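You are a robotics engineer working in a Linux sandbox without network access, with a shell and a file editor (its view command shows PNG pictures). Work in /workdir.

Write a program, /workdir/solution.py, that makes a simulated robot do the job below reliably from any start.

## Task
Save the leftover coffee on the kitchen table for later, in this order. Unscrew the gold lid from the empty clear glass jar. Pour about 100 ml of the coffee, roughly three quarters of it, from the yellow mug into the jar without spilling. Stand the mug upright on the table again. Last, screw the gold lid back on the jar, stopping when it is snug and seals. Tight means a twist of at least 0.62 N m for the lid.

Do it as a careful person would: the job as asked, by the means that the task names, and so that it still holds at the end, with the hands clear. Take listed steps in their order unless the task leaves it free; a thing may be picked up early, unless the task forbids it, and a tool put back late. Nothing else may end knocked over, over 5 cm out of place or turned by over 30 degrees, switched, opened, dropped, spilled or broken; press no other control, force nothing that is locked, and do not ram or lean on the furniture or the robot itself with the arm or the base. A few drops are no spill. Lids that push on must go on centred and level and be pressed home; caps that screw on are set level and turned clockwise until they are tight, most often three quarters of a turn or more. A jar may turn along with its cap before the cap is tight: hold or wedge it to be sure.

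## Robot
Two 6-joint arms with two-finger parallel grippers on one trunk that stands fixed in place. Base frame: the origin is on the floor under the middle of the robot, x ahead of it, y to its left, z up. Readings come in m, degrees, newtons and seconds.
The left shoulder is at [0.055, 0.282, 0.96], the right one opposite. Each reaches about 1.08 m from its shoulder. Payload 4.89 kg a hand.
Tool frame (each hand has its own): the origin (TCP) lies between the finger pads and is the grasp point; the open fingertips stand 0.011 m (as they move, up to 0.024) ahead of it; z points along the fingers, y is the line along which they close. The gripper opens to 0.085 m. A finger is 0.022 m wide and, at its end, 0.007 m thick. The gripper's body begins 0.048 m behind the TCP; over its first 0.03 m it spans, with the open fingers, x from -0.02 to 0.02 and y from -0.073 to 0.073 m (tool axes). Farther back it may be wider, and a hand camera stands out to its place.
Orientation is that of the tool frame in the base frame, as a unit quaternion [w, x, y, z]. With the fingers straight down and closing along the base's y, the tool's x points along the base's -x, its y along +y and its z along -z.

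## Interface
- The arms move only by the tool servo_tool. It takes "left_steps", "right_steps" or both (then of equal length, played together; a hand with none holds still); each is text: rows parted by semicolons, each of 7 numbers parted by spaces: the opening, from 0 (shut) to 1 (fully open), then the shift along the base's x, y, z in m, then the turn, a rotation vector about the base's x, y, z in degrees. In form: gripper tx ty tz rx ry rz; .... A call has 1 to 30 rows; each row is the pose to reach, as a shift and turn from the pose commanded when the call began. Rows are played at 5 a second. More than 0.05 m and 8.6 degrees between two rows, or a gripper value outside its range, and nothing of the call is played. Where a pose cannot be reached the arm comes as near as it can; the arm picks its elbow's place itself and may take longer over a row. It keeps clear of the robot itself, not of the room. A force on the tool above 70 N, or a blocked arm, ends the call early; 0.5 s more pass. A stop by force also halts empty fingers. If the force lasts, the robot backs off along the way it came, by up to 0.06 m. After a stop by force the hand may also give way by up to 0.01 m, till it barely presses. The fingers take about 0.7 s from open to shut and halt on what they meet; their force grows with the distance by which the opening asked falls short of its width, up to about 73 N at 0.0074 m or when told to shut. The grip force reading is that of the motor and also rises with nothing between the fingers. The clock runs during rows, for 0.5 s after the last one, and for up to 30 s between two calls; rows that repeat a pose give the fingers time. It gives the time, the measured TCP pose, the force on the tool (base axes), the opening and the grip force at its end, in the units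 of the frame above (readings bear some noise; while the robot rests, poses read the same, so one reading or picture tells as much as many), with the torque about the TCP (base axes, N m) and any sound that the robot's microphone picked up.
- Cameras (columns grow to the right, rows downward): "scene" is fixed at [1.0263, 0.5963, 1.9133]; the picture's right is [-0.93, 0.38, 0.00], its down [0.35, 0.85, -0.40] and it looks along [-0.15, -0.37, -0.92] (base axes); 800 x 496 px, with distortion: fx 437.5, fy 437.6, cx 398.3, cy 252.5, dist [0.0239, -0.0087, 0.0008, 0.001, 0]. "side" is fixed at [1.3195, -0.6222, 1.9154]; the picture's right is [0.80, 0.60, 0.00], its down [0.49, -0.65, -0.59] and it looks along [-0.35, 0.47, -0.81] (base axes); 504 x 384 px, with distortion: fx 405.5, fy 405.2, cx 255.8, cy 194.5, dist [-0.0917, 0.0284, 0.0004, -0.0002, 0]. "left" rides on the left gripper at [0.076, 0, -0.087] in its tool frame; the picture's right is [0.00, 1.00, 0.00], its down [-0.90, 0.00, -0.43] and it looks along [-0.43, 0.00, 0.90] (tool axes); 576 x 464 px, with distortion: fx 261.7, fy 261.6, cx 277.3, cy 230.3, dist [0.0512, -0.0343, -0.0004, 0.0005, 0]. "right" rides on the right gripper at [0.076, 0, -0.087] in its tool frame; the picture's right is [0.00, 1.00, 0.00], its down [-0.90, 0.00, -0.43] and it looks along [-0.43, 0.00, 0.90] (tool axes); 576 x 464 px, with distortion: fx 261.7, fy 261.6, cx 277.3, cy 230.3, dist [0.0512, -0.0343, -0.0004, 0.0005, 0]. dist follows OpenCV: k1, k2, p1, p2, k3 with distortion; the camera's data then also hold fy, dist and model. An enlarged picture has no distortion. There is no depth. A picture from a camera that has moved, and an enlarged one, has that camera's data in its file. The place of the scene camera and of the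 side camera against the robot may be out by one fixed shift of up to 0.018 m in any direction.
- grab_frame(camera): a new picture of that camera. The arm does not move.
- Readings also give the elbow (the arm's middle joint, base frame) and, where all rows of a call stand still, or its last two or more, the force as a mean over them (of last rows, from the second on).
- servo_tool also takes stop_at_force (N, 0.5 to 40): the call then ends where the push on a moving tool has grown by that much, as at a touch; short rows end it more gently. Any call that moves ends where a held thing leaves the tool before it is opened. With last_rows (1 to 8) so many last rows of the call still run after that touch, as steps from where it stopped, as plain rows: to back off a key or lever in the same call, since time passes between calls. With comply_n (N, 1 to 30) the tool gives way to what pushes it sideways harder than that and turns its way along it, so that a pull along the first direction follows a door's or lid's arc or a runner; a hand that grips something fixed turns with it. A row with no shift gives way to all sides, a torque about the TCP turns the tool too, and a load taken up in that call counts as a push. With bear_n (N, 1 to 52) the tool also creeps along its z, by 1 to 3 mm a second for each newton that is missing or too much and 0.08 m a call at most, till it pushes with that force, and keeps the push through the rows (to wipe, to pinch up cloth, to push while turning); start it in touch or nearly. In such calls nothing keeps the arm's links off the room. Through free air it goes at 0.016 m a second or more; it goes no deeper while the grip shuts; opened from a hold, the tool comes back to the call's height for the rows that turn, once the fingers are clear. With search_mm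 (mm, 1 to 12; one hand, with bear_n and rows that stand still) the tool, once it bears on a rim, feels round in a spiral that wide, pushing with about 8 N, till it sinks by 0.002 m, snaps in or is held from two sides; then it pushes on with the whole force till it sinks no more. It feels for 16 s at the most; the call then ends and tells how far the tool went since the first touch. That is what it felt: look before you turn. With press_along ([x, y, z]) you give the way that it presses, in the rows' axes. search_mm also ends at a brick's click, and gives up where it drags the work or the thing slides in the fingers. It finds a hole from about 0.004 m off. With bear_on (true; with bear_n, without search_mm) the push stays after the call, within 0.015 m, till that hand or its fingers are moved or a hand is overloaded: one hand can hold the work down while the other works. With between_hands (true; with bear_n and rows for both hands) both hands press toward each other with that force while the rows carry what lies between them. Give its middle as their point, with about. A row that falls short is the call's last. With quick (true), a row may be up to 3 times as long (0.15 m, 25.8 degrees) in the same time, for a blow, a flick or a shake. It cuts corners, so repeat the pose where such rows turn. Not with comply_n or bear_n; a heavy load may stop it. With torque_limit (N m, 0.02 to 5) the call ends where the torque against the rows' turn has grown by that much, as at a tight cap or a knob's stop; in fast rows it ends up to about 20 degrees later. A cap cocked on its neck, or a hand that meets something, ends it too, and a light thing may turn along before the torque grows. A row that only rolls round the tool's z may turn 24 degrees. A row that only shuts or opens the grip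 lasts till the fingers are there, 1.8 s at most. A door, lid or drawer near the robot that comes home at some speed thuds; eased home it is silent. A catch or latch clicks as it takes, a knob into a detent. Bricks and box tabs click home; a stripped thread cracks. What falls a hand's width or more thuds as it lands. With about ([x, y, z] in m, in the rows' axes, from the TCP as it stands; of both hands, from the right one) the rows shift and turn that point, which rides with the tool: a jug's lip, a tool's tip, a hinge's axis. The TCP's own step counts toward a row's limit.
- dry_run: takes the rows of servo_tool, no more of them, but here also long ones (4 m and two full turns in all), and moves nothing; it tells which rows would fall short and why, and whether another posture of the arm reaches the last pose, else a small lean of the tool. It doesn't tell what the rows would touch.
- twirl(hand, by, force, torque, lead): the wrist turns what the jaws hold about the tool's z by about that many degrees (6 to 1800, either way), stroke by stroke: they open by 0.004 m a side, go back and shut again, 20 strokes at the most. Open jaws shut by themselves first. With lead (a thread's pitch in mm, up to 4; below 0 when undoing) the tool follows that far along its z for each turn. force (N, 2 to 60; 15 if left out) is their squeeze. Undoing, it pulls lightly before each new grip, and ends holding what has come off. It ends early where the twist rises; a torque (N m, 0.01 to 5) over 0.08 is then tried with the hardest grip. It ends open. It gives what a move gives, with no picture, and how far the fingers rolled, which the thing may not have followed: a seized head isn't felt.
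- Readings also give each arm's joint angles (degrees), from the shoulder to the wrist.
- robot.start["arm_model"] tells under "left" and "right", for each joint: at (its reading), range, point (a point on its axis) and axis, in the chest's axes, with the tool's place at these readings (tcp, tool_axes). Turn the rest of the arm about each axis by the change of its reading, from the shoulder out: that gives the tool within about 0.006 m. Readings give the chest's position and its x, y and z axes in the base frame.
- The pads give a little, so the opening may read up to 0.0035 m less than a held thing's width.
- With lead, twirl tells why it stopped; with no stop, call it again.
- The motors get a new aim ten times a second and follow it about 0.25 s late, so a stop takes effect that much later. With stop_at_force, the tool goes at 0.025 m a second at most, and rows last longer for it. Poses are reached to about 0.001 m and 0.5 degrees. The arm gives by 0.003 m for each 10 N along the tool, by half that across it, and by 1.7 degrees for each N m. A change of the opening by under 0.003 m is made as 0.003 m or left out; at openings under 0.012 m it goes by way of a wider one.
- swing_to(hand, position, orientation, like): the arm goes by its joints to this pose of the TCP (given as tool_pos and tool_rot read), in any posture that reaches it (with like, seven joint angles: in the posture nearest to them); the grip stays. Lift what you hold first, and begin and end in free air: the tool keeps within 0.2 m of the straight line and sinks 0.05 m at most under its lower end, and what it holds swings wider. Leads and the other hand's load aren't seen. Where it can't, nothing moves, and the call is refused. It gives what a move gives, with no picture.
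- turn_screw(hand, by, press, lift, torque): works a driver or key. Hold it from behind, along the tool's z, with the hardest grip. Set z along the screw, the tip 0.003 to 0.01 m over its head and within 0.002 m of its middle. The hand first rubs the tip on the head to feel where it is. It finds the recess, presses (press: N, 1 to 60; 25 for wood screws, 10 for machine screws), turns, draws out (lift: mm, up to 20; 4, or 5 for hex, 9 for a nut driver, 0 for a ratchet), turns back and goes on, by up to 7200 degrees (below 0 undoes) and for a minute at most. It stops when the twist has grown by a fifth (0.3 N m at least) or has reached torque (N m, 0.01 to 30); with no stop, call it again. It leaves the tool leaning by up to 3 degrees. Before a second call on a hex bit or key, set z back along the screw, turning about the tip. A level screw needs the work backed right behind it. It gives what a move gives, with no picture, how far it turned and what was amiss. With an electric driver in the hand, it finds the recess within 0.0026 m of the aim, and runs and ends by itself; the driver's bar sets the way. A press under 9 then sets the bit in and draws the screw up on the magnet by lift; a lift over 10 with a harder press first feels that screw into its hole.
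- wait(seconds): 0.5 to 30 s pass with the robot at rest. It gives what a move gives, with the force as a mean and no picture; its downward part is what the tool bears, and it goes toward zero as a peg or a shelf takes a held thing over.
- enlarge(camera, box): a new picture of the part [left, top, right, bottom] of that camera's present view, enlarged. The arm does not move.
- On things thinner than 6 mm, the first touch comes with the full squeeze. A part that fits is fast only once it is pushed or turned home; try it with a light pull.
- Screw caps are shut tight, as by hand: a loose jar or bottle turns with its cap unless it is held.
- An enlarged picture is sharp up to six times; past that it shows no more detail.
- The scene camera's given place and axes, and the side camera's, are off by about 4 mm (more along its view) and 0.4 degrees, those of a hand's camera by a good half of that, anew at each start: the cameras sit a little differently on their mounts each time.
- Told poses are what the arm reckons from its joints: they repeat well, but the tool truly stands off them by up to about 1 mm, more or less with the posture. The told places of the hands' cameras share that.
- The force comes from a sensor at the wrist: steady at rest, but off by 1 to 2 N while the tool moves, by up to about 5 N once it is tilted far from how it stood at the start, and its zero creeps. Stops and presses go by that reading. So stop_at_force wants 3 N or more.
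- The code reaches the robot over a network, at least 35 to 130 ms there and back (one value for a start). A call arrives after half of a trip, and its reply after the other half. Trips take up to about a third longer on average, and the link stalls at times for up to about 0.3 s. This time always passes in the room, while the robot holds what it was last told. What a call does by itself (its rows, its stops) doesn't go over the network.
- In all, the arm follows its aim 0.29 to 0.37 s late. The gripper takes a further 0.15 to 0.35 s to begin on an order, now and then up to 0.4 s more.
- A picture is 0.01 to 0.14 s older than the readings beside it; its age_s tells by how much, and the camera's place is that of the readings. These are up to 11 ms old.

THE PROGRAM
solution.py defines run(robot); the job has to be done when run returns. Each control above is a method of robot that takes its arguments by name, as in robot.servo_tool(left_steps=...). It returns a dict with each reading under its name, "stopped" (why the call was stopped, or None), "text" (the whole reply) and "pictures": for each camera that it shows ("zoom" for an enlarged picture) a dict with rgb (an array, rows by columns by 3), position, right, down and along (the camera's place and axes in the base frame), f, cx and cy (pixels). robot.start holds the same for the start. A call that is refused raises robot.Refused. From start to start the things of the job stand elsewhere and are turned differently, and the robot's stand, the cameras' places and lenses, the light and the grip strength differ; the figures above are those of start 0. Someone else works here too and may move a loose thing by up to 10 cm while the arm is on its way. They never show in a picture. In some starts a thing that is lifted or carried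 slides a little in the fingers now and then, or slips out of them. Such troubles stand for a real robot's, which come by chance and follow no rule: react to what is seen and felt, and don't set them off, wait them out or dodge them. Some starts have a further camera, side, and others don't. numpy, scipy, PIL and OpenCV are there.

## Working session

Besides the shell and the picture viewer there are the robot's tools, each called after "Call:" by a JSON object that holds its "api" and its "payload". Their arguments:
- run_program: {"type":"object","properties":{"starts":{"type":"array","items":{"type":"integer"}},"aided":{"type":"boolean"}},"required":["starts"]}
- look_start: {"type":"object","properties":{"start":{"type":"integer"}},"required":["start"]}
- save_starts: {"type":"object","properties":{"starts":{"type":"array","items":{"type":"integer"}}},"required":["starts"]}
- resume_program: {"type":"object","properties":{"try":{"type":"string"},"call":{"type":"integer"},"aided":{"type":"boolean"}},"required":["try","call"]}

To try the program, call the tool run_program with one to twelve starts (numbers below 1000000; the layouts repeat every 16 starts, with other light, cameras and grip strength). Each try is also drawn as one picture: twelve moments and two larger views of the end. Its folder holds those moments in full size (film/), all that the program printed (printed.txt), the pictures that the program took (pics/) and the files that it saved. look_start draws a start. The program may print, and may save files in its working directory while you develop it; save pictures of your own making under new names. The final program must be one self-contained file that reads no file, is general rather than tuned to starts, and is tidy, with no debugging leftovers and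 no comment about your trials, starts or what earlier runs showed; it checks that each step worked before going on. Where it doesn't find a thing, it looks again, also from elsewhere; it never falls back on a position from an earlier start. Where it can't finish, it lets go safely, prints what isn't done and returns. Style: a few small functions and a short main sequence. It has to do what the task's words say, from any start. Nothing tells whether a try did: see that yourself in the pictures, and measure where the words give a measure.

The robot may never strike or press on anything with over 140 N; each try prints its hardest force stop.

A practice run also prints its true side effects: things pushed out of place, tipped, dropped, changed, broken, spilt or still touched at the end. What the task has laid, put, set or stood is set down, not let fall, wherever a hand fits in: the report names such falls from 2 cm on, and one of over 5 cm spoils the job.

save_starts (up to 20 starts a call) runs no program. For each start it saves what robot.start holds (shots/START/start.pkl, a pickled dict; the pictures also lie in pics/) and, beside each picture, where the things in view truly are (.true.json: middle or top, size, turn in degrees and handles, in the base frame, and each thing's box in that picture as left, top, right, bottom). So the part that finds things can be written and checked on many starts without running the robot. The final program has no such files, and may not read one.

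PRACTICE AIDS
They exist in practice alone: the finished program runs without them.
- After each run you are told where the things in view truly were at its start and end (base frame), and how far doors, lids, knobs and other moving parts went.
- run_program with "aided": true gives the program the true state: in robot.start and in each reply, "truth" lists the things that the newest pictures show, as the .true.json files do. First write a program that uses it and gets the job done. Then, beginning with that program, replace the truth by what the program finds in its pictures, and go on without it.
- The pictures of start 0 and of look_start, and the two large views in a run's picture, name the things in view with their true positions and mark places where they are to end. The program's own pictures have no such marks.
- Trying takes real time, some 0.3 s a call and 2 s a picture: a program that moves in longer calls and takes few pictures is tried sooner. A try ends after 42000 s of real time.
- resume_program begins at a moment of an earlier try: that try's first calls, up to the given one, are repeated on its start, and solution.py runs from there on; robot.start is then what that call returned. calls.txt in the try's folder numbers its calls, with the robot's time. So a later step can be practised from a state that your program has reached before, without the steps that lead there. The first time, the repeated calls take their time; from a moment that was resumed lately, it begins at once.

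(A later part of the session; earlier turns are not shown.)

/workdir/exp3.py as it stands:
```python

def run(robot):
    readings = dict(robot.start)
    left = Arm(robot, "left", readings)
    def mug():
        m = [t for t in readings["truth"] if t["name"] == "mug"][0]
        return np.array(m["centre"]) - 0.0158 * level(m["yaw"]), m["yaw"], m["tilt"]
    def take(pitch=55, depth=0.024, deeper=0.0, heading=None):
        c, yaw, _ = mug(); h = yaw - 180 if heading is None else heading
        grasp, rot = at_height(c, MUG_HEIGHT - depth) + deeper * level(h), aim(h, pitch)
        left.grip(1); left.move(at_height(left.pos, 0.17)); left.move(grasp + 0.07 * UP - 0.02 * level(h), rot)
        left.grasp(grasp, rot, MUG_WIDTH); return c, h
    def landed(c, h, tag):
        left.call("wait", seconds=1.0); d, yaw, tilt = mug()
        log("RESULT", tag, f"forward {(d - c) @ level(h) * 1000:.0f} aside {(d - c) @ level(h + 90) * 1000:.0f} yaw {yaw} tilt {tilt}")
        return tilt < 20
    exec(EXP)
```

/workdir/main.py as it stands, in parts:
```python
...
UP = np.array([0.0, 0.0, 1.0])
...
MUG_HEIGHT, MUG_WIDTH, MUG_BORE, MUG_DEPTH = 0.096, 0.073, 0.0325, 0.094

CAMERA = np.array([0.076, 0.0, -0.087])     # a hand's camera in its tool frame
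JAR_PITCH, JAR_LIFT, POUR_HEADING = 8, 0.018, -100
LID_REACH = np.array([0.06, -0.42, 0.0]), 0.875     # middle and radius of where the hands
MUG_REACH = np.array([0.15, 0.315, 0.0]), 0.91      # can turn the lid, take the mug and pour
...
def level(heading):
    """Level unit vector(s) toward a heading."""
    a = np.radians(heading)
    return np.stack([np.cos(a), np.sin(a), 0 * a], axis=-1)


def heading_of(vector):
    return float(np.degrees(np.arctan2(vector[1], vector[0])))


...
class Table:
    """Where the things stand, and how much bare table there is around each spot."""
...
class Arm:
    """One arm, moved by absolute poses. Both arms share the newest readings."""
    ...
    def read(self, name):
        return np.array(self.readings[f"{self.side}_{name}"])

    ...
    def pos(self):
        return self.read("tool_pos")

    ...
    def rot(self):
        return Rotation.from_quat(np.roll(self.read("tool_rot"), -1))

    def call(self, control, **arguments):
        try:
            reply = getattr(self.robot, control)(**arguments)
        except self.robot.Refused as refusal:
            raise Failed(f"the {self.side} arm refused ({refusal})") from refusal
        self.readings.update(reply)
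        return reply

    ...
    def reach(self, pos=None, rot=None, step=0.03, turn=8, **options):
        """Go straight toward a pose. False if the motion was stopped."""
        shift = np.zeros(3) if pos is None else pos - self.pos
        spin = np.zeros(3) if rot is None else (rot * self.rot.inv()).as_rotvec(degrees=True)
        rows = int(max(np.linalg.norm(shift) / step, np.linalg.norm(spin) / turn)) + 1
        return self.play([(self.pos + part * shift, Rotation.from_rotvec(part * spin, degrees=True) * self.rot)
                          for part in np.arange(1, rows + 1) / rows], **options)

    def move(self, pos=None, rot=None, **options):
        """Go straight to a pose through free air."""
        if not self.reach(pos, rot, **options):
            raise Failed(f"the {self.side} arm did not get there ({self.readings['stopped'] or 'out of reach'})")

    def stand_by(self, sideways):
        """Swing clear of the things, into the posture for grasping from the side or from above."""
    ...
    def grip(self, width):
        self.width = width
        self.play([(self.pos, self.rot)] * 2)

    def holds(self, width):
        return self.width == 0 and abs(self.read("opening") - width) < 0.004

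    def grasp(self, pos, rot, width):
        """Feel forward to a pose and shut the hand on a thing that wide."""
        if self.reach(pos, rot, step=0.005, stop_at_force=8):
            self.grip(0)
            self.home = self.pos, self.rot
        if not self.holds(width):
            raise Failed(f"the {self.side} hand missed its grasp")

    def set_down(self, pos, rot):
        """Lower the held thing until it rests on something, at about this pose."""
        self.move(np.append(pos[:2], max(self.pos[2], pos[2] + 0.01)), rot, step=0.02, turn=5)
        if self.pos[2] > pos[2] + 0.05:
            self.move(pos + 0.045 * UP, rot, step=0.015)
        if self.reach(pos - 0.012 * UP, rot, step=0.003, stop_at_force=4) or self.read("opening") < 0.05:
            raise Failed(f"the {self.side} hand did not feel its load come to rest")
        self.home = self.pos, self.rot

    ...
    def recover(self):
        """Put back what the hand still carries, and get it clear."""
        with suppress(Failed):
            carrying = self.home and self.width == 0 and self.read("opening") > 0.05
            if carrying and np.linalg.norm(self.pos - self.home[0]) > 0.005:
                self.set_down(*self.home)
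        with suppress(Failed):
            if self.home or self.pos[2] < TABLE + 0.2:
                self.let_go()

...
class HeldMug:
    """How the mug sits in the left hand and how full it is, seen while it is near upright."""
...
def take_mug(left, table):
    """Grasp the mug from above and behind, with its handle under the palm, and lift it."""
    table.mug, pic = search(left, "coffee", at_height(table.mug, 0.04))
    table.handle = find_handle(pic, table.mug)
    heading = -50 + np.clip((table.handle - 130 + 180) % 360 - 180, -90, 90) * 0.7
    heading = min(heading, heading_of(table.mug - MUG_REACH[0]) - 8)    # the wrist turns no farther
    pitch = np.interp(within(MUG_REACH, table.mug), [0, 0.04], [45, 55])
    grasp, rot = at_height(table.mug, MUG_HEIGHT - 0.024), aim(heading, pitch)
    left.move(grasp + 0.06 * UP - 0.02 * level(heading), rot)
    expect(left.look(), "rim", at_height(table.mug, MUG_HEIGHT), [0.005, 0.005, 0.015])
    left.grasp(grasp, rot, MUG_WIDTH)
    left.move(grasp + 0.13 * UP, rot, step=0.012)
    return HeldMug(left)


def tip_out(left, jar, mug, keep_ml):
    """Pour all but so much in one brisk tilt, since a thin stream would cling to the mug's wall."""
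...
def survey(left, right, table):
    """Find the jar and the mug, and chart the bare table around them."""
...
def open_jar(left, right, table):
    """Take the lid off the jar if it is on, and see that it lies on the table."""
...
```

```bash
cd /workdir && cat > mk.sh <<'EOF'
#!/bin/bash
# usage: mk.sh pitch depth deeper width
cat main.py dev.py exp3.py > solution.py
cat >> solution.py <<EOT
EXP = """
h0 = heading_of(left.rot.apply(UP))
c, h = take($1, $2, $3, h0)
if $4: left.grip($4)
print("grip", left.read("grasp_force"), left.read("opening"), "off handle", round((mug()[1] - 180 - h + 180) % 360 - 180))
z0 = left.pos[2]
ok = left.reach(left.pos + 0.13 * UP, step=0.012)
left.call("wait", seconds=1.0); d, yaw, tilt = mug()
print("kept" if ok else "slipped", f"dz {left.pos[2] - z0:.3f} forward {(d - c) @ level(h) * 1000:.0f} aside {(d - c) @ level(h + 90) * 1000:.0f} tilt {tilt}")
"""
EOT
EOF
chmod +x mk.sh && ./mk.sh 55 0.024 0.006 0
```

```text
(no output)
```

Call:
{"api": "resume_program", "payload": {"try": "044_start480238", "call": 78, "aided": true}}

```text
start 480238: the program ran to its end; ended at 151 s after 7 calls; force stops 0; side effects: none; picture: runs/047_start480238/film.png
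truly, at the start (base frame, m): empty jar middle [0.75, 0.096, 0.8], turned -92.0 degrees; mug middle [0.87, -0.008, 0.8], turned 130.0 degrees; kitchen table top [0.995, -0.075, 0.75], turned 180.0 degrees; lid middle [0.749, 0.097, 0.845], turned -92.0 degrees; folded glasses middle [0.725, 0.26, 0.771], turned -118.0 degrees; sweetener box middle [0.765, -0.22, 0.778], turned 165.0 degrees; biscuit middle [0.857, -0.242, 0.778], turned 158.0 degrees; jug lid middle [0.904, -0.446, 0.929], turned to -0.0 degrees (shut 0.0, open 75.0)
truly, at the end (base frame, m): empty jar middle [0.75, 0.096, 0.8], turned -90.0 degrees; mug middle [0.882, -0.04, 0.8], turned 164.0 degrees; kitchen table top [0.995, -0.075, 0.75], turned 180.0 degrees; lid middle [0.75, -0.081, 0.759], turned -102.0 degrees; milk carton middle [1.02, 0.15, 0.809], turned -155.0 degrees; teaspoon middle [1.085, 0.06, 0.756], turned -130.0 degrees; biscuit middle [0.858, -0.24, 0.778], turned 156.0 degrees; biscuit middle [0.874, -0.246, 0.778], turned 157.0 degrees; tablecloth middle [1.061, -0.111, 0.739], its own corners [[1.07, 0.41, 0.751], [0.643, -0.111, 0.654], [1.07, -0.631, 0.751], [1.347, -0.112, 0.504]], 89% lying open; biscuit middle [0.89, -0.253, 0.778], turned 157.0 degrees; sweetener box middle [0.765, -0.22, 0.778], turned 165.0 degrees; biscuit middle [0.906, -0.259, 0.778], turned 157.0 degrees; biscuit middle [0.923, -0.266, 0.778], turned 157.0 degrees; biscuit middle [0.939, -0.272, 0.778], turned 156.0 degrees; biscuit middle [0.955, -0.279, 0.778], turned 156.0 degrees; biscuit middle [0.971, -0.286, 0.778], turned 156.0 degrees
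truly, parts that move: jug lid turns from 0 (shut) to 75 (open) degrees: -0 at the start, -0 to -0 on the way, -0 at the end
grip 62.2 0.0731 off handle 1
slipped dz 0.101 forward 30 aside -2 tilt 0
```

```bash
cd /workdir && ./mk.sh 55 0.024 0.0 0.82
```

```text
(no output)
```

Call:
{"api": "resume_program", "payload": {"try": "044_start480238", "call": 78, "aided": true}}

```text
start 480238: the program ran to its end; ended at 151 s after 8 calls; force stops 0; side effects: none; picture: runs/048_start480238/film.png
truly, at the start (base frame, m): empty jar middle [0.75, 0.096, 0.8], turned -92.0 degrees; mug middle [0.87, -0.008, 0.8], turned 130.0 degrees; kitchen table top [0.995, -0.075, 0.75], turned 180.0 degrees; lid middle [0.749, 0.097, 0.845], turned -92.0 degrees; folded glasses middle [0.725, 0.26, 0.771], turned -118.0 degrees; sweetener box middle [0.765, -0.22, 0.778], turned 165.0 degrees; biscuit middle [0.857, -0.242, 0.778], turned 158.0 degrees; jug lid middle [0.904, -0.446, 0.929], turned to -0.0 degrees (shut 0.0, open 75.0)
truly, at the end (base frame, m): empty jar middle [0.75, 0.096, 0.8], turned -90.0 degrees; mug middle [0.879, -0.012, 0.8], turned 128.0 degrees; kitchen table top [0.995, -0.075, 0.75], turned 180.0 degrees; lid middle [0.75, -0.081, 0.759], turned -102.0 degrees; milk carton middle [1.02, 0.15, 0.809], turned -155.0 degrees; teaspoon middle [1.085, 0.06, 0.756], turned -130.0 degrees; biscuit middle [0.858, -0.24, 0.778], turned 156.0 degrees; biscuit middle [0.874, -0.246, 0.778], turned 157.0 degrees; tablecloth middle [1.061, -0.111, 0.739], its own corners [[1.07, 0.41, 0.751], [0.643, -0.111, 0.654], [1.07, -0.631, 0.751], [1.347, -0.112, 0.504]], 89% lying open; sweetener box middle [0.765, -0.22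, 0.778], turned 165.0 degrees; biscuit middle [0.89, -0.253, 0.778], turned 157.0 degrees; biscuit middle [0.907, -0.259, 0.778], turned 157.0 degrees; biscuit middle [0.923, -0.266, 0.778], turned 157.0 degrees; biscuit middle [0.939, -0.272, 0.778], turned 156.0 degrees; biscuit middle [0.955, -0.279, 0.778], turned 156.0 degrees; biscuit tray middle [0.951, -0.281, 0.765], turned 158.0 degrees
truly, parts that move: jug lid turns from 0 (shut) to 75 (open) degrees: -0 at the start, -0 to -0 on the way, -0 at the end
grip 21.6 0.0731 off handle 1
slipped dz 0.079 forward 9 aside 4 tilt 0
```

```bash
cd /workdir && ./mk.sh 72 0.024 0.0 0
```

```text
(no output)
```

Call:
{"api": "resume_program", "payload": {"try": "044_start480238", "call": 78, "aided": true}}

```text
start 480238: the program ran to its end; ended at 152 s after 7 calls; force stops 0; side effects: mug table is still touched; picture: runs/049_start480238/film.png
truly, at the start (base frame, m): empty jar middle [0.75, 0.096, 0.8], turned -92.0 degrees; mug middle [0.87, -0.008, 0.8], turned 130.0 degrees; kitchen table top [0.995, -0.075, 0.75], turned 180.0 degrees; lid middle [0.749, 0.097, 0.845], turned -92.0 degrees; folded glasses middle [0.725, 0.26, 0.771], turned -118.0 degrees; sweetener box middle [0.765, -0.22, 0.778], turned 165.0 degrees; biscuit middle [0.857, -0.242, 0.778], turned 158.0 degrees; jug lid middle [0.904, -0.446, 0.929], turned to -0.0 degrees (shut 0.0, open 75.0)
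truly, at the end (base frame, m): empty jar middle [0.75, 0.096, 0.8], turned -90.0 degrees; mug middle [0.871, -0.008, 0.929], turned 130.0 degrees; kitchen table top [0.995, -0.075, 0.75], turned 180.0 degrees; lid middle [0.75, -0.081, 0.759], turned -102.0 degrees; milk carton middle [1.02, 0.15, 0.809], turned -155.0 degrees; biscuit middle [0.858, -0.24, 0.778], turned 157.0 degrees; teaspoon middle [1.085, 0.06, 0.756], turned -130.0 degrees; biscuit middle [0.874, -0.246, 0.778], turned 157.0 degrees; sweetener box middle [0.765, -0.22, 0.778], turned 165.0 degrees; biscuit middle [0.89, -0.253, 0.778], turned 157.0 degrees; tablecloth middle [1.061, -0.111, 0.739], its own corners [[1.07, 0.41, 0.751], [0.643, -0.111, 0.654], [1.07, -0.631, 0.751], [1.347, -0.112, 0.504]], 89% lying open; biscuit middle [0.906, -0.259, 0.778], turned 157.0 degrees; biscuit middle [0.923, -0.266, 0.778], turned 157.0 degrees; biscuit middle [0.939, -0.272, 0.778], turned 156.0 degrees; biscuit middle [0.955, -0.279, 0.778], turned 156.0 degrees; biscuit middle [0.971, -0.286, 0.778], turned 156.0 degrees
truly, parts that move: jug lid turns from 0 (shut) to 75 (open) degrees: -0 at the start, -0 to -0 on the way, -0 at the end
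grip 63.1 0.0731 off handle 1
kept dz 0.129 forward 1 aside 1 tilt 0
```

```bash
cd /workdir && grep -l "held thing left" runs/*/printed.txt runs/*/log.txt 2>/dev/null | sed 's/runs\///' | tr '\n' ' '; echo; grep -h -o "grasp_force[^,]*" -r runs/044_start480136/pics/*.json | head -3; ./mk.sh 55 0.024 0.0 0.82
```

```text
025_start48/printed.txt 025_start51/printed.txt 026_start48/printed.txt 026_start51/printed.txt 027_start54/printed.txt 028_start160000/printed.txt 028_start160136/printed.txt 038_start71/printed.txt 039_start64/printed.txt 044_start480136/printed.txt 044_start480238/printed.txt 024_start600006/log.txt 024_start98765/log.txt 025_start48/log.txt 025_start51/log.txt 027_start54/log.txt 038_start71/log.txt 045_start480238/log.txt 047_start480238/log.txt 048_start480238/log.txt 
```

Call:
{"api": "resume_program", "payload": {"try": "044_start480136", "call": 78, "aided": true}}

```text
start 480136: the program ran to its end; ended at 147 s after 8 calls; force stops 0; side effects: none; picture: runs/050_start480136/film.png
truly, at the start (base frame, m): empty jar middle [0.742, 0.054, 0.8], turned -6.0 degrees; mug middle [0.87, -0.058, 0.8], turned 130.0 degrees; kitchen table top [0.995, -0.125, 0.75], turned 180.0 degrees; lid middle [0.741, 0.055, 0.845], turned -6.0 degrees; sweetener box middle [0.765, -0.27, 0.778], turned 165.0 degrees; folded glasses middle [0.725, 0.21, 0.771], turned -118.0 degrees
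truly, at the end (base frame, m): empty jar middle [0.743, 0.056, 0.8], turned -5.0 degrees; mug middle [0.859, -0.11, 0.8], turned 158.0 degrees; kitchen table top [0.995, -0.125, 0.75], turned 180.0 degrees; lid middle [0.741, -0.124, 0.759], turned -5.0 degrees; milk carton middle [1.02, 0.1, 0.809], turned -155.0 degrees; biscuit middle [0.858, -0.29, 0.778], turned 156.0 degrees; teaspoon middle [1.085, 0.01, 0.756], turned -130.0 degrees; biscuit middle [0.874, -0.296, 0.778], turned 157.0 degrees; sweetener box middle [0.765, -0.27, 0.778], turned 165.0 degrees; biscuit middle [0.89, -0.303, 0.778], turned 157.0 degrees; tablecloth middle [1.061, -0.16, 0.739], its own corners [[1.07, 0.36, 0.751], [0.642, -0.16, 0.654], [1.07, -0.681, 0.751], [1.347, -0.162, 0.504]], 89% lying open; biscuit middle [0.906, -0.309, 0.778], turned 157.0 degrees; biscuit middle [0.923, -0.316, 0.778], turned 157.0 degrees; biscuit middle [0.939, -0.322, 0.778], turned 156.0 degrees; biscuit middle [0.955, -0.329, 0.778], turned 156.0 degrees; biscuit middle [0.971, -0.336, 0.778], turned 156.0 degrees
truly, parts that move: jug lid turns from 0 (shut) to 75 (open) degrees: -0 at the start, -0 to -0 on the way, -0 at the end
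grip 25.2 0.0732 off handle 1
slipped dz 0.121 forward 31 aside -34 tilt 0
```

```bash
cd /workdir && ./mk.sh 55 0.024 0.005 0.82
```

```text
(no output)
```

Call:
{"api": "resume_program", "payload": {"try": "044_start480136", "call": 78, "aided": true}}

```text
start 480136: the program ran to its end; ended at 148 s after 8 calls; force stops 0; side effects: mug table is still touched; picture: runs/051_start480136/film.png
truly, at the start (base frame, m): empty jar middle [0.742, 0.054, 0.8], turned -6.0 degrees; mug middle [0.87, -0.058, 0.8], turned 130.0 degrees; kitchen table top [0.995, -0.125, 0.75], turned 180.0 degrees; lid middle [0.741, 0.055, 0.845], turned -6.0 degrees; sweetener box middle [0.765, -0.27, 0.778], turned 165.0 degrees; folded glasses middle [0.725, 0.21, 0.771], turned -118.0 degrees
truly, at the end (base frame, m): empty jar middle [0.743, 0.056, 0.8], turned -5.0 degrees; mug middle [0.87, -0.058, 0.93], turned 130.0 degrees; kitchen table top [0.995, -0.125, 0.75], turned 180.0 degrees; lid middle [0.741, -0.124, 0.759], turned -5.0 degrees; milk carton middle [1.02, 0.1, 0.809], turned -155.0 degrees; biscuit middle [0.858, -0.29, 0.778], turned 156.0 degrees; teaspoon middle [1.085, 0.01, 0.756], turned -130.0 degrees; biscuit middle [0.874, -0.296, 0.778], turned 157.0 degrees; biscuit middle [0.89, -0.303, 0.778], turned 157.0 degrees; sweetener box middle [0.765, -0.27, 0.778], turned 165.0 degrees; tablecloth middle [1.061, -0.16, 0.739], its own corners [[1.07, 0.36, 0.751], [0.642, -0.16, 0.654], [1.07, -0.681, 0.751], [1.347, -0.162, 0.504]], 89% lying open; biscuit middle [0.906, -0.309, 0.778], turned 157.0 degrees; biscuit middle [0.923, -0.316, 0.778], turned 157.0 degrees; biscuit middle [0.939, -0.322, 0.778],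 turned 156.0 degrees; biscuit middle [0.955, -0.329, 0.778], turned 156.0 degrees; biscuit middle [0.971, -0.336, 0.778], turned 156.0 degrees
grip 20.3 0.0732 off handle 1
kept dz 0.130 forward 0 aside 0 tilt 0
```

Call:
{"api": "resume_program", "payload": {"try": "044_start480238", "call": 78, "aided": true}}

```text
start 480238: the program ran to its end; ended at 152 s after 8 calls; force stops 0; side effects: mug table is still touched; picture: runs/052_start480238/film.png
truly, at the start (base frame, m): empty jar middle [0.75, 0.096, 0.8], turned -92.0 degrees; mug middle [0.87, -0.008, 0.8], turned 130.0 degrees; kitchen table top [0.995, -0.075, 0.75], turned 180.0 degrees; lid middle [0.749, 0.097, 0.845], turned -92.0 degrees; folded glasses middle [0.725, 0.26, 0.771], turned -118.0 degrees; sweetener box middle [0.765, -0.22, 0.778], turned 165.0 degrees; biscuit middle [0.857, -0.242, 0.778], turned 158.0 degrees; jug lid middle [0.904, -0.446, 0.929], turned to -0.0 degrees (shut 0.0, open 75.0)
truly, at the end (base frame, m): empty jar middle [0.75, 0.096, 0.8], turned -90.0 degrees; mug middle [0.871, -0.008, 0.93], turned 130.0 degrees; kitchen table top [0.995, -0.075, 0.75], turned 180.0 degrees; lid middle [0.75, -0.081, 0.759], turned -102.0 degrees; milk carton middle [1.02, 0.15, 0.809], turned -155.0 degrees; biscuit middle [0.858, -0.24, 0.778], turned 157.0 degrees; teaspoon middle [1.085, 0.06, 0.756], turned -130.0 degrees; biscuit middle [0.874, -0.246, 0.778], turned 157.0 degrees; biscuit middle [0.89, -0.253, 0.778], turned 157.0 degrees; sweetener box middle [0.765, -0.22, 0.778], turned 165.0 degrees; tablecloth middle [1.061, -0.111, 0.739], its own corners [[1.07, 0.41, 0.751], [0.643, -0.111, 0.654], [1.07, -0.631, 0.751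], [1.347, -0.112, 0.504]], 89% lying open; biscuit middle [0.906, -0.259, 0.778], turned 157.0 degrees; biscuit middle [0.923, -0.266, 0.778], turned 157.0 degrees; biscuit middle [0.939, -0.272, 0.778], turned 156.0 degrees; biscuit middle [0.955, -0.279, 0.778], turned 156.0 degrees; biscuit middle [0.971, -0.286, 0.778], turned 156.0 degrees
truly, parts that move: jug lid turns from 0 (shut) to 75 (open) degrees: -0 at the start, -0 to -0 on the way, -0 at the end
grip 21.8 0.0731 off handle 1
kept dz 0.130 forward 1 aside 1 tilt 0
```

```bash
cd /workdir && ./mk.sh 55 0.024 -0.005 0.82
```

```text
(no output)
```

Call:
{"api": "resume_program", "payload": {"try": "044_start480136", "call": 78, "aided": true}}

```text
start 480136: the program ran to its end; ended at 148 s after 8 calls; force stops 0; side effects: mug table is still touched; picture: runs/053_start480136/film.png
truly, at the start (base frame, m): empty jar middle [0.742, 0.054, 0.8], turned -6.0 degrees; mug middle [0.87, -0.058, 0.8], turned 130.0 degrees; kitchen table top [0.995, -0.125, 0.75], turned 180.0 degrees; lid middle [0.741, 0.055, 0.845], turned -6.0 degrees; sweetener box middle [0.765, -0.27, 0.778], turned 165.0 degrees; folded glasses middle [0.725, 0.21, 0.771], turned -118.0 degrees
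truly, at the end (base frame, m): empty jar middle [0.743, 0.056, 0.8], turned -5.0 degrees; mug middle [0.869, -0.058, 0.927], turned 133.0 degrees; kitchen table top [0.995, -0.125, 0.75], turned 180.0 degrees; lid middle [0.741, -0.124, 0.759], turned -5.0 degrees; milk carton middle [1.02, 0.1, 0.809], turned -155.0 degrees; teaspoon middle [1.085, 0.01, 0.756], turned -130.0 degrees; biscuit middle [0.858, -0.29, 0.778], turned 156.0 degrees; biscuit middle [0.874, -0.296, 0.778], turned 157.0 degrees; sweetener box middle [0.765, -0.27, 0.778], turned 165.0 degrees; biscuit middle [0.89, -0.303, 0.778], turned 157.0 degrees; tablecloth middle [1.061, -0.16, 0.739], its own corners [[1.07, 0.36, 0.751], [0.642, -0.16, 0.654], [1.07, -0.681, 0.751], [1.347, -0.162, 0.504]], 89% lying open; biscuit middle [0.906, -0.309, 0.778], turned 157.0 degrees; biscuit middle [0.923, -0.316, 0.778], turned 157.0 degrees; biscuit middle [0.939, -0.322, 0.778], turned 156.0 degrees; biscuit middle [0.955, -0.329, 0.778], turned 156.0 degrees; biscuit middle [0.971, -0.336, 0.778], turned 156.0 degrees
grip 25.2 0.0732 off handle 1
kept dz 0.129 forward -1 aside 0 tilt 1
```

Call:
{"api": "resume_program", "payload": {"try": "044_start480238", "call": 78, "aided": true}}

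```text
start 480238: the program ran to its end; ended at 152 s after 8 calls; force stops 0; side effects: mug table is still touched; picture: runs/054_start480238/film.png
truly, at the start (base frame, m): empty jar middle [0.75, 0.096, 0.8], turned -92.0 degrees; mug middle [0.87, -0.008, 0.8], turned 130.0 degrees; kitchen table top [0.995, -0.075, 0.75], turned 180.0 degrees; lid middle [0.749, 0.097, 0.845], turned -92.0 degrees; folded glasses middle [0.725, 0.26, 0.771], turned -118.0 degrees; sweetener box middle [0.765, -0.22, 0.778], turned 165.0 degrees; biscuit middle [0.857, -0.242, 0.778], turned 158.0 degrees; jug lid middle [0.904, -0.446, 0.929], turned to -0.0 degrees (shut 0.0, open 75.0)
truly, at the end (base frame, m): empty jar middle [0.75, 0.096, 0.8], turned -90.0 degrees; mug middle [0.87, -0.008, 0.93], turned 130.0 degrees; kitchen table top [0.995, -0.075, 0.75], turned 180.0 degrees; lid middle [0.75, -0.081, 0.759], turned -102.0 degrees; milk carton middle [1.02, 0.15, 0.809], turned -155.0 degrees; teaspoon middle [1.085, 0.06, 0.756], turned -130.0 degrees; biscuit middle [0.858, -0.24, 0.778], turned 157.0 degrees; biscuit middle [0.874, -0.246, 0.778], turned 157.0 degrees; sweetener box middle [0.765, -0.22, 0.778], turned 165.0 degrees; biscuit middle [0.89, -0.253, 0.778], turned 157.0 degrees; tablecloth middle [1.061, -0.111, 0.739], its own corners [[1.07, 0.41, 0.751], [0.643, -0.111, 0.654], [1.07, -0.631, 0.751], [1.347, -0.112, 0.504]], 89% lying open; biscuit middle [0.906, -0.259, 0.778], turned 157.0 degrees; biscuit middle [0.923, -0.266, 0.778], turned 157.0 degrees; biscuit middle [0.939, -0.272, 0.778], turned 156.0 degrees; biscuit middle [0.955, -0.279, 0.778], turned 156.0 degrees; biscuit middle [0.971, -0.286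, 0.778], turned 156.0 degrees
truly, parts that move: jug lid turns from 0 (shut) to 75 (open) degrees: -0 at the start, -0 to -0 on the way, -0 at the end
grip 21.0 0.0731 off handle 1
kept dz 0.130 forward 0 aside 0 tilt 0
```

```bash
cd /workdir && for r in 025_start48 025_start51 026_start48 026_start51 027_start54 028_start160000 028_start160136 038_start71 039_start64; do echo "$r: $(grep -h 'held thing left' runs/$r/printed.txt | cut -c1-110 | head -2)"; done; for r in 024_start600006 024_start98765; do echo "$r: $(grep -h 'held thing left' runs/$r/log.txt | cut -c1-220 | head -2)"; done
python3 - <<'EOF'
s = open('main.py').read()
s = s.replace('''CAMERA = np.array([0.076, 0.0, -0.087])     # a hand's camera in its tool frame
''', '''CAMERA = np.array([0.076, 0.0, -0.087])     # a hand's camera in its tool frame
FULL_OPENING, GENTLE = 0.085, 0.82          # GENTLE: the grip that squeezes the mug with about 20 N
''')
s = s.replace('''    def holds(self, width):
        return self.width == 0 and abs(self.read("opening") - width) < 0.004
''', '''    def loaded(self):
        """True if something wide keeps the fingers from closing."""
        return self.read("opening") > max(0.05, self.width * FULL_OPENING + 0.002)

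    def holds(self, width):
        return self.loaded() and abs(self.read("opening") - width) < 0.004
''')
s = s.replace('''stop_at_force=4) or self.read("opening") < 0.05:''', '''stop_at_force=4) or not self.loaded():''')
s = s.replace('''            carrying = self.home and self.width == 0 and self.read("opening") > 0.05
            if carrying and np.linalg.norm''', '''            if self.home and self.loaded() and np.linalg.norm''')
s = s.replace('''    left.grasp(grasp, rot, MUG_WIDTH)
    left.move(grasp + 0.13 * UP, rot, step=0.012)
    return HeldMug(left)
''', '''    left.grasp(grasp, rot, MUG_WIDTH)
    left.grip(GENTLE)       # a hard squeeze would shoot a slipping mug away and tip it over
    left.move(grasp + 0.13 * UP, rot, step=0.012)
    left.grip(0)            # tilting it takes a firm grip
    return HeldMug(left)
''')
open('main_v8a.py', 'w').write(s)
EOF
diff main.py main_v8a.py
cat > exp4.py <<'EOF'

def run(robot):
    readings, table = dict(robot.start), Table()
    left, right = Arm(robot, "left", readings), Arm(robot, "right", readings)
    def mug():
        m = [t for t in readings["truth"] if t["name"] == "mug"][0]
        return np.array(m["centre"]) - 0.0158 * level(m["yaw"]), m["yaw"], m["tilt"]
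    survey(left, right, table)
    open_jar(left, right, table)
    right.stand_by(sideways=True)
    left.stand_by(sideways=False)
    try:
        m = take_mug(left, table); print("kept", round(m.pitch, 1), m.rim)
    except Failed as e:
        left.call("wait", seconds=1.0); d, yaw, tilt = mug(); h = heading_of(left.rot.apply(UP)); c = table.mug
        print(str(e)[:70], f"dz {left.pos[2] - left.home[0][2]:.3f} forward {(d - c) @ level(h) * 1000:.0f} aside {(d - c) @ level(h + 90) * 1000:.0f} tilt {tilt} opening {left.read('opening')}")
EOF
cat main_v8a.py dev.py exp4.py > solution.py
```

```text
025_start48: Mishap: injected: the held thing left the tool.
025_start51: Mishap: the left arm did not get there (stopped in row 10 (left hand): the held thing left the tool; the comma
Mishap: injected: the held thing left the tool.
026_start48: Mishap: injected: the held thing left the tool.
026_start51: Mishap: injected: the held thing left the tool.
027_start54: Mishap: the left arm did not get there (stopped in row 7 (left hand): the held thing left the tool; the comman
028_start160000: Mishap: the left arm did not get there (stopped in row 11 (left hand): the held thing left the tool; the comma
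028_start160136: Mishap: the left arm did not get there (stopped in row 8 (left hand): the held thing left the tool; the comman
038_start71: Mishap: the left arm did not get there (stopped in row 11 (left hand): the held thing left the tool; the comma
039_start64: Mishap: injected: the held thing left the tool.
024_start600006: [servo l t=109.0] p=[ 0.9303 -0.0204  0.953 ] f=[ 0.5 -0.2 -0.7] mz=-0.07 o=0.0408  ['stopped in row 11 (left hand): the held thing left the tool; the commanded pose is now the measured one'] jar[0.779,0.081,0.8] -176/2 
024_start98765: [servo l t=105.0] p=[ 0.8312 -0.0205  0.9239] f=[ 0.9 -0.1  0.5] mz=-0.03 o=0.0232  ['stopped in row 9 (left hand): the held thing left the tool; the commanded pose is now the measured one'] jar[0.689,0.102,0.8] 76/2 lid
23a24
> FULL_OPENING, GENTLE = 0.085, 0.82          # GENTLE: the grip that squeezes the mug with about 20 N
294a296,299
>     def loaded(self):
>         """True if something wide keeps the fingers from closing."""
>         return self.read("opening") > max(0.05, self.width * FULL_OPENING + 0.002)
> 
296c301
<         return self.width == 0 and abs(self.read("opening") - width) < 0.004
---
>         return self.loaded() and abs(self.read("opening") - width) < 0.004
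311c316
<         if self.reach(pos - 0.012 * UP, rot, step=0.003, stop_at_force=4) or self.read("opening") < 0.05:
---
>         if self.reach(pos - 0.012 * UP, rot, step=0.003, stop_at_force=4) or not self.loaded():
324,325c329
<             carrying = self.home and self.width == 0 and self.read("opening") > 0.05
<             if carrying and np.linalg.norm(self.pos - self.home[0]) > 0.005:
---
>             if self.home and self.loaded() and np.linalg.norm(self.pos - self.home[0]) > 0.005:
579a584
>     left.grip(GENTLE)       # a hard squeeze would shoot a slipping mug away and tip it over
580a586
>     left.grip(0)            # tilting it takes a firm grip
```

Call:
{"api": "run_program", "payload": {"starts": [51,54,71,160000,160136,600006,98765,480136,480238], "aided": true}}

```text
start 51: the program ran to its end; ended at 145 s after 81 calls; force stops 0; side effects: mug table is still touched; picture: runs/055_start51/film.png
truly, at the start (base frame, m): empty jar middle [0.69, 0.09, 0.8], turned -90.0 degrees; mug middle [0.82, -0.008, 0.8], turned 130.0 degrees; kitchen table top [0.945, -0.075, 0.75], turned 180.0 degrees; lid middle [0.688, 0.091, 0.845], turned -90.0 degrees; sweetener box middle [0.715, -0.22, 0.778], turned 165.0 degrees; folded glasses middle [0.675, 0.26, 0.771], turned -118.0 degrees; biscuit middle [0.807, -0.242, 0.778], turned 158.0 degrees; biscuit middle [0.823, -0.249, 0.778], turned 158.0 degrees; biscuit middle [0.839, -0.256, 0.778], turned 158.0 degrees
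truly, at the end (base frame, m): empty jar middle [0.69, 0.089, 0.8], turned -91.0 degrees; mug middle [0.821, -0.008, 0.929], turned 131.0 degrees; kitchen table top [0.945, -0.075, 0.75], turned 180.0 degrees; lid middle [0.688, -0.089, 0.759], turned -91.0 degrees; milk carton middle [0.97, 0.15, 0.809], turned -155.0 degrees; biscuit middle [0.808, -0.24, 0.778], turned 156.0 degrees; teaspoon middle [1.035, 0.06, 0.756], turned -130.0 degrees; biscuit middle [0.824, -0.246, 0.778], turned 157.0 degrees; sweetener box middle [0.715, -0.22, 0.778], turned 165.0 degrees; biscuit middle [0.84, -0.253, 0.778], turned 157.0 degrees; tablecloth middle [1.011, -0.111, 0.739], its own corners [[1.016, 0.408, 0.751], [0.592, -0.114, 0.654], [1.02, -0.631, 0.751], [1.297, -0.112, 0.504]], 89% lying open; biscuit middle [0.856, -0.259, 0.778], turned 157.0 degrees; biscuit middle [0.873, -0.266, 0.778], turned 156.0 degrees; biscuit middle [0.889, -0.272, 0.778], turned 156.0 degrees; biscuit middle [0.905, -0.279, 0.778], turned 156.0 degrees; biscuit middle [0.921, -0.286, 0.778], turned 156.0 degrees
truly, parts that move: jug lid turns from 0 (shut) to 75 (open) degrees: -0 at the start, -0 to -0 on the way, -0 at the end
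kept 55.8 [ 0.0128 -0.0002 -0.0215]

start 54: the program ran to its end; ended at 158 s after 87 calls; force stops 0; side effects: mug table is still touched; picture: runs/055_start54/film.png
truly, at the start (base frame, m): empty jar middle [0.818, 0.106, 0.8], turned -179.0 degrees; mug middle [0.92, -0.008, 0.8], turned 130.0 degrees; kitchen table top [1.045, -0.075, 0.75], turned 180.0 degrees; lid middle [0.817, 0.107, 0.845], turned -179.0 degrees
truly, at the end (base frame, m): empty jar middle [0.777, 0.081, 0.8], turned -176.0 degrees; mug middle [0.921, -0.008, 0.93], turned 130.0 degrees; kitchen table top [1.045, -0.075, 0.75], turned 180.0 degrees; lid middle [0.777, -0.1, 0.759], turned -178.0 degrees; milk carton middle [1.07, 0.15, 0.809], turned -155.0 degrees; biscuit middle [0.908, -0.24, 0.778], turned 156.0 degrees; teaspoon middle [1.135, 0.06, 0.756], turned -130.0 degrees; biscuit middle [0.924, -0.246, 0.778], turned 157.0 degrees; sweetener box middle [0.815, -0.22, 0.778], turned 165.0 degrees; biscuit middle [0.94, -0.253, 0.778], turned 157.0 degrees; tablecloth middle [1.111, -0.11, 0.739], its own corners [[1.12, 0.41, 0.751], [0.692, -0.11, 0.654], [1.12, -0.631, 0.751], [1.397, -0.112, 0.504]], 89% lying open; biscuit middle [0.956, -0.259, 0.778], turned 157.0 degrees; biscuit middle [0.973, -0.266, 0.778], turned 157.0 degrees; biscuit middle [0.989, -0.272, 0.778], turned 156.0 degrees; biscuit middle [1.005, -0.279, 0.778], turned 156.0 degrees; biscuit middle [1.021, -0.286, 0.778], turned 156.0 degrees
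truly, parts that move: jug lid turns from 0 (shut) to 75 (open) degrees: -0 at the start, -0 to -0 on the way, -0 at the end
kept 56.0 [ 0.0139  0.0001 -0.0231]

start 71: the program ran to its end; ended at 147 s after 84 calls; force stops 0; side effects: mug table is still touched; picture: runs/055_start71/film.png
truly, at the start (base frame, m): empty jar middle [0.69, 0.097, 0.8], turned -3.0 degrees; mug middle [0.82, -0.008, 0.8], turned 130.0 degrees; kitchen table top [0.945, -0.075, 0.75], turned 180.0 degrees; sweetener box middle [0.715, -0.22, 0.778], turned 165.0 degrees; lid middle [0.689, 0.097, 0.845], turned -3.0 degrees; biscuit middle [0.807, -0.242, 0.778], turned 158.0 degrees; folded glasses middle [0.675, 0.26, 0.771], turned -118.0 degrees; jug lid middle [0.854, -0.446, 0.929], turned to -0.0 degrees (shut 0.0, open 75.0); biscuit middle [0.823, -0.249, 0.778], turned 158.0 degrees
truly, at the end (base frame, m): empty jar middle [0.688, 0.098, 0.8], turned 0.0 degrees; mug middle [0.818, -0.007, 0.928], turned 133.0 degrees; kitchen table top [0.945, -0.075, 0.75], turned 180.0 degrees; lid middle [0.689, -0.08, 0.759], turned -9.0 degrees; milk carton middle [0.97, 0.15, 0.809], turned -155.0 degrees; biscuit middle [0.808, -0.24, 0.778], turned 157.0 degrees; teaspoon middle [1.035, 0.06, 0.756], turned -130.0 degrees; biscuit middle [0.824, -0.246, 0.778], turned 157.0 degrees; sweetener box middle [0.715, -0.219, 0.778], turned 164.0 degrees; biscuit middle [0.84, -0.253, 0.778], turned 157.0 degrees; tablecloth middle [1.011, -0.11, 0.739], its own corners [[1.02, 0.41, 0.751], [0.593, -0.107, 0.654], [1.02, -0.631, 0.751], [1.297, -0.112, 0.504]], 89% lying open; biscuit middle [0.856, -0.259, 0.778], turned 157.0 degrees; biscuit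 middle [0.873, -0.266, 0.778], turned 157.0 degrees; biscuit middle [0.889, -0.272, 0.778], turned 156.0 degrees; biscuit middle [0.905, -0.279, 0.778], turned 156.0 degrees; biscuit middle [0.921, -0.286, 0.778], turned 156.0 degrees
truly, parts that move: jug lid turns from 0 (shut) to 75 (open) degrees: -0 at the start, -0 to -0 on the way, -0 at the end
kept 56.5 [ 0.0108 -0.0003 -0.0196]

start 160000: the program ran to its end; ended at 150 s after 87 calls; force stops 0; side effects: mug table is still touched; picture: runs/055_start160000/film.png
truly, at the start (base frame, m): empty jar middle [0.779, 0.109, 0.8], turned 85.0 degrees; mug middle [0.87, -0.008, 0.8], turned 130.0 degrees; kitchen table top [0.995, -0.075, 0.75], turned 180.0 degrees; sweetener box middle [0.765, -0.22, 0.778], turned 165.0 degrees; folded glasses middle [0.725, 0.26, 0.771], turned -118.0 degrees; lid middle [0.778, 0.11, 0.845], turned 85.0 degrees
truly, at the end (base frame, m): empty jar middle [0.768, 0.095, 0.8], turned 86.0 degrees; mug middle [0.871, -0.008, 0.929], turned 130.0 degrees; kitchen table top [0.995, -0.075, 0.75], turned 180.0 degrees; lid middle [0.766, -0.084, 0.759], turned 80.0 degrees; milk carton middle [1.02, 0.15, 0.809], turned -155.0 degrees; biscuit middle [0.858, -0.24, 0.778], turned 156.0 degrees; teaspoon middle [1.085, 0.06, 0.756], turned -130.0 degrees; biscuit middle [0.874, -0.246, 0.778], turned 157.0 degrees; sweetener box middle [0.765, -0.22, 0.778], turned 165.0 degrees; biscuit middle [0.89, -0.253, 0.778], turned 157.0 degrees; tablecloth middle [1.061, -0.11, 0.739], its own corners [[1.07, 0.41, 0.751], [0.643, -0.11, 0.654], [1.07, -0.631, 0.751], [1.347, -0.112, 0.504]], 89% lying open; biscuit middle [0.906, -0.259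, 0.778], turned 157.0 degrees; biscuit middle [0.923, -0.266, 0.778], turned 157.0 degrees; biscuit middle [0.939, -0.272, 0.778], turned 157.0 degrees; biscuit middle [0.955, -0.279, 0.778], turned 156.0 degrees; biscuit middle [0.971, -0.286, 0.778], turned 156.0 degrees
truly, parts that move: jug lid turns from 0 (shut) to 75 (open) degrees: -0 at the start, -0 to -0 on the way, -0 at the end
kept 55.7 [ 0.0133 -0.0001 -0.0211]

start 160136: the program ran to its end; ended at 145 s after 81 calls; force stops 0; side effects: mug table is still touched; picture: runs/055_start160136/film.png
truly, at the start (base frame, m): empty jar middle [0.742, 0.054, 0.8], turned -6.0 degrees; mug middle [0.87, -0.058, 0.8], turned 130.0 degrees; kitchen table top [0.995, -0.125, 0.75], turned -180.0 degrees; folded glasses middle [0.725, 0.21, 0.771], turned -118.0 degrees; lid middle [0.741, 0.055, 0.845], turned -6.0 degrees; sweetener box middle [0.765, -0.27, 0.778], turned 165.0 degrees; jug lid middle [0.904, -0.496, 0.929], turned to -0.0 degrees (shut 0.0, open 75.0); biscuit middle [0.857, -0.292, 0.778], turned 158.0 degrees; biscuit middle [0.873, -0.299, 0.778], turned 158.0 degrees
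truly, at the end (base frame, m): empty jar middle [0.742, 0.056, 0.8], turned -4.0 degrees; mug middle [0.87, -0.058, 0.928], turned 133.0 degrees; kitchen table top [0.995, -0.125, 0.75], turned -180.0 degrees; lid middle [0.744, -0.118, 0.759], turned -7.0 degrees; milk carton middle [1.02, 0.1, 0.809], turned -155.0 degrees; biscuit middle [0.858, -0.29, 0.778], turned 156.0 degrees; teaspoon middle [1.085, 0.01, 0.756], turned -130.0 degrees; biscuit middle [0.874, -0.296, 0.778], turned 157.0 degrees; sweetener box middle [0.765, -0.27, 0.778], turned 165.0 degrees; biscuit middle [0.89, -0.302, 0.778], turned 157.0 degrees; tablecloth middle [1.061, -0.16, 0.739], its own corners [[1.07, 0.36, 0.751], [0.642, -0.16, 0.654], [1.07, -0.68, 0.751], [1.347, -0.161, 0.504]], 89% lying open; biscuit middle [0.907, -0.309, 0.778], turned 157.0 degrees; biscuit middle [0.923, -0.315, 0.778], turned 156.0 degrees; biscuit middle [0.939, -0.322, 0.778], turned 156.0 degrees; biscuit middle [0.955, -0.329, 0.778], turned 156.0 degrees; biscuit middle [0.971, -0.335, 0.778], turned 156.0 degrees
truly, parts that move: jug lid turns from 0 (shut) to 75 (open) degrees: -0 at the start, -0 to -0 on the way, -0 at the end
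kept 56.1 [ 0.0133  0.0005 -0.0201]

start 600006: the program ran to its end; ended at 153 s after 87 calls; force stops 0; side effects: mug table is still touched; picture: runs/055_start600006/film.png
truly, at the start (base frame, m): empty jar middle [0.818, 0.106, 0.8], turned -179.0 degrees; mug middle [0.92, -0.008, 0.8], turned 130.0 degrees; kitchen table top [1.045, -0.075, 0.75], turned 180.0 degrees; sweetener box middle [0.815, -0.22, 0.778], turned 165.0 degrees; lid middle [0.817, 0.107, 0.845], turned -179.0 degrees
truly, at the end (base frame, m): empty jar middle [0.778, 0.081, 0.8], turned -176.0 degrees; mug middle [0.921, -0.009, 0.929], turned 130.0 degrees; kitchen table top [1.045, -0.075, 0.75], turned 180.0 degrees; lid middle [0.777, -0.093, 0.759], turned 176.0 degrees; milk carton middle [1.07, 0.15, 0.809], turned -155.0 degrees; biscuit middle [0.908, -0.24, 0.778], turned 156.0 degrees; teaspoon middle [1.135, 0.06, 0.756], turned -130.0 degrees; biscuit middle [0.924, -0.246, 0.778], turned 157.0 degrees; sweetener box middle [0.816, -0.221, 0.778], turned 165.0 degrees; biscuit middle [0.94, -0.253, 0.778], turned 157.0 degrees; tablecloth middle [1.111, -0.112, 0.74], its own corners [[1.113, 0.406, 0.751], [0.689, -0.117, 0.669], [1.12, -0.631, 0.751], [1.397, -0.111, 0.504]], 88% lying open; biscuit middle [0.957, -0.259, 0.778], turned 157.0 degrees; biscuit middle [0.973, -0.266, 0.778], turned 157.0 degrees; biscuit middle [0.989, -0.272, 0.778], turned 157.0 degrees; biscuit middle [1.005, -0.279, 0.778], turned 157.0 degrees; biscuit middle [1.021, -0.286, 0.778], turned 156.0 degrees
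truly, parts that move: jug lid turns from 0 (shut) to 75 (open) degrees: -0 at the start, -0 to -0 on the way, -0 at the end
kept 55.9 [ 0.0143  0.0003 -0.0221]

start 98765: the program ran to its end; ended at 145 s after 81 calls; force stops 0; side effects: mug table is still touched; picture: runs/055_start98765/film.png
truly, at the start (base frame, m): empty jar middle [0.688, 0.1, 0.8], turned 76.0 degrees; mug middle [0.82, -0.008, 0.8], turned 130.0 degrees; kitchen table top [0.945, -0.075, 0.75], turned 180.0 degrees; lid middle [0.687, 0.101, 0.845], turned 76.0 degrees; sweetener box middle [0.715, -0.22, 0.778], turned 165.0 degrees; folded glasses middle [0.675, 0.26, 0.771], turned -118.0 degrees
truly, at the end (base frame, m): empty jar middle [0.689, 0.101, 0.8], turned 77.0 degrees; mug middle [0.82, -0.008, 0.93], turned 130.0 degrees; kitchen table top [0.945, -0.075, 0.75], turned 180.0 degrees; lid middle [0.687, -0.078, 0.759], turned 71.0 degrees; milk carton middle [0.97, 0.15, 0.809], turned -155.0 degrees; biscuit middle [0.808, -0.24, 0.778], turned 156.0 degrees; teaspoon middle [1.035, 0.06, 0.756], turned -130.0 degrees; biscuit middle [0.824, -0.246, 0.778], turned 157.0 degrees; sweetener box middle [0.715, -0.22, 0.778], turned 165.0 degrees; biscuit middle [0.84, -0.253, 0.778], turned 157.0 degrees; tablecloth middle [1.011, -0.111, 0.739], its own corners [[1.019, 0.409, 0.751], [0.593, -0.111, 0.654], [1.02, -0.631, 0.751], [1.297, -0.112, 0.504]], 89% lying open; biscuit middle [0.856, -0.259, 0.778], turned 157.0 degrees; biscuit middle [0.873, -0.266, 0.778], turned 156.0 degrees; biscuit middle [0.889, -0.272, 0.778], turned 156.0 degrees; biscuit middle [0.905, -0.279, 0.778], turned 156.0 degrees; biscuit middle [0.921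, -0.286, 0.778], turned 156.0 degrees
truly, parts that move: jug lid turns from 0 (shut) to 75 (open) degrees: -0 at the start, -0 to -0 on the way, -0 at the end
kept 56.0 [ 0.0134  0.0003 -0.0218]

start 480136: the program ran to its end; ended at 145 s after 84 calls; force stops 0; side effects: mug table is still touched; picture: runs/055_start480136/film.png
truly, at the start (base frame, m): empty jar middle [0.742, 0.054, 0.8], turned -6.0 degrees; mug middle [0.87, -0.058, 0.8], turned 130.0 degrees; kitchen table top [0.995, -0.125, 0.75], turned 180.0 degrees; lid middle [0.741, 0.055, 0.845], turned -6.0 degrees; sweetener box middle [0.765, -0.27, 0.778], turned 165.0 degrees; folded glasses middle [0.725, 0.21, 0.771], turned -118.0 degrees
truly, at the end (base frame, m): empty jar middle [0.742, 0.055, 0.8], turned -5.0 degrees; mug middle [0.87, -0.059, 0.93], turned 130.0 degrees; kitchen table top [0.995, -0.125, 0.75], turned 180.0 degrees; lid middle [0.741, -0.123, 0.759], turned -10.0 degrees; milk carton middle [1.02, 0.1, 0.809], turned -155.0 degrees; biscuit middle [0.858, -0.29, 0.778], turned 157.0 degrees; teaspoon middle [1.085, 0.01, 0.756], turned -130.0 degrees; biscuit middle [0.874, -0.296, 0.778], turned 157.0 degrees; sweetener box middle [0.765, -0.27, 0.778], turned 165.0 degrees; biscuit middle [0.89, -0.303, 0.778], turned 157.0 degrees; tablecloth middle [1.061, -0.16, 0.739], its own corners [[1.07, 0.36, 0.751], [0.642, -0.16, 0.654], [1.07, -0.681, 0.751], [1.347, -0.162, 0.504]], 89% lying open; biscuit middle [0.906, -0.309, 0.778], turned 157.0 degrees; biscuit middle [0.923, -0.316, 0.778], turned 157.0 degrees; biscuit middle [0.939, -0.322, 0.778], turned 156.0 degrees; biscuit middle [0.955, -0.329, 0.778], turned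 156.0 degrees; biscuit middle [0.971, -0.336, 0.778], turned 156.0 degrees
truly, parts that move: jug lid turns from 0 (shut) to 75 (open) degrees: -0 at the start, -0 to -0 on the way, -0 at the end
kept 55.5 [ 0.014   0.0002 -0.022 ]

start 480238: the program ran to its end; ended at 153 s after 84 calls; force stops 0; side effects: mug table is still touched; picture: runs/055_start480238/film.png
truly, at the start (base frame, m): empty jar middle [0.75, 0.096, 0.8], turned -92.0 degrees; mug middle [0.87, -0.008, 0.8], turned 130.0 degrees; kitchen table top [0.995, -0.075, 0.75], turned 180.0 degrees; lid middle [0.749, 0.097, 0.845], turned -92.0 degrees; folded glasses middle [0.725, 0.26, 0.771], turned -118.0 degrees; sweetener box middle [0.765, -0.22, 0.778], turned 165.0 degrees; biscuit middle [0.857, -0.242, 0.778], turned 158.0 degrees; jug lid middle [0.904, -0.446, 0.929], turned to -0.0 degrees (shut 0.0, open 75.0)
truly, at the end (base frame, m): empty jar middle [0.751, 0.097, 0.8], turned -89.0 degrees; mug middle [0.87, -0.009, 0.93], turned 130.0 degrees; kitchen table top [0.995, -0.075, 0.75], turned 180.0 degrees; lid middle [0.749, -0.081, 0.759], turned -102.0 degrees; milk carton middle [1.02, 0.15, 0.809], turned -155.0 degrees; biscuit middle [0.858, -0.24, 0.778], turned 156.0 degrees; teaspoon middle [1.085, 0.06, 0.756], turned -130.0 degrees; biscuit middle [0.874, -0.246, 0.778], turned 157.0 degrees; sweetener box middle [0.765, -0.22, 0.778], turned 165.0 degrees; biscuit middle [0.89, -0.253, 0.778], turned 157.0 degrees; tablecloth middle [1.061, -0.111, 0.739], its own corners [[1.07, 0.41, 0.751], [0.643, -0.111, 0.654], [1.07, -0.631, 0.751], [1.347, -0.112, 0.504]], 89% lying open; biscuit middle [0.906, -0.259, 0.778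], turned 157.0 degrees; biscuit middle [0.923, -0.266, 0.778], turned 157.0 degrees; biscuit middle [0.939, -0.272, 0.778], turned 156.0 degrees; biscuit middle [0.955, -0.279, 0.778], turned 156.0 degrees; biscuit middle [0.971, -0.286, 0.778], turned 156.0 degrees
truly, parts that move: jug lid turns from 0 (shut) to 75 (open) degrees: -0 at the start, -0 to -0 on the way, -0 at the end
kept 57.6 [ 0.0123  0.0001 -0.0223]
```

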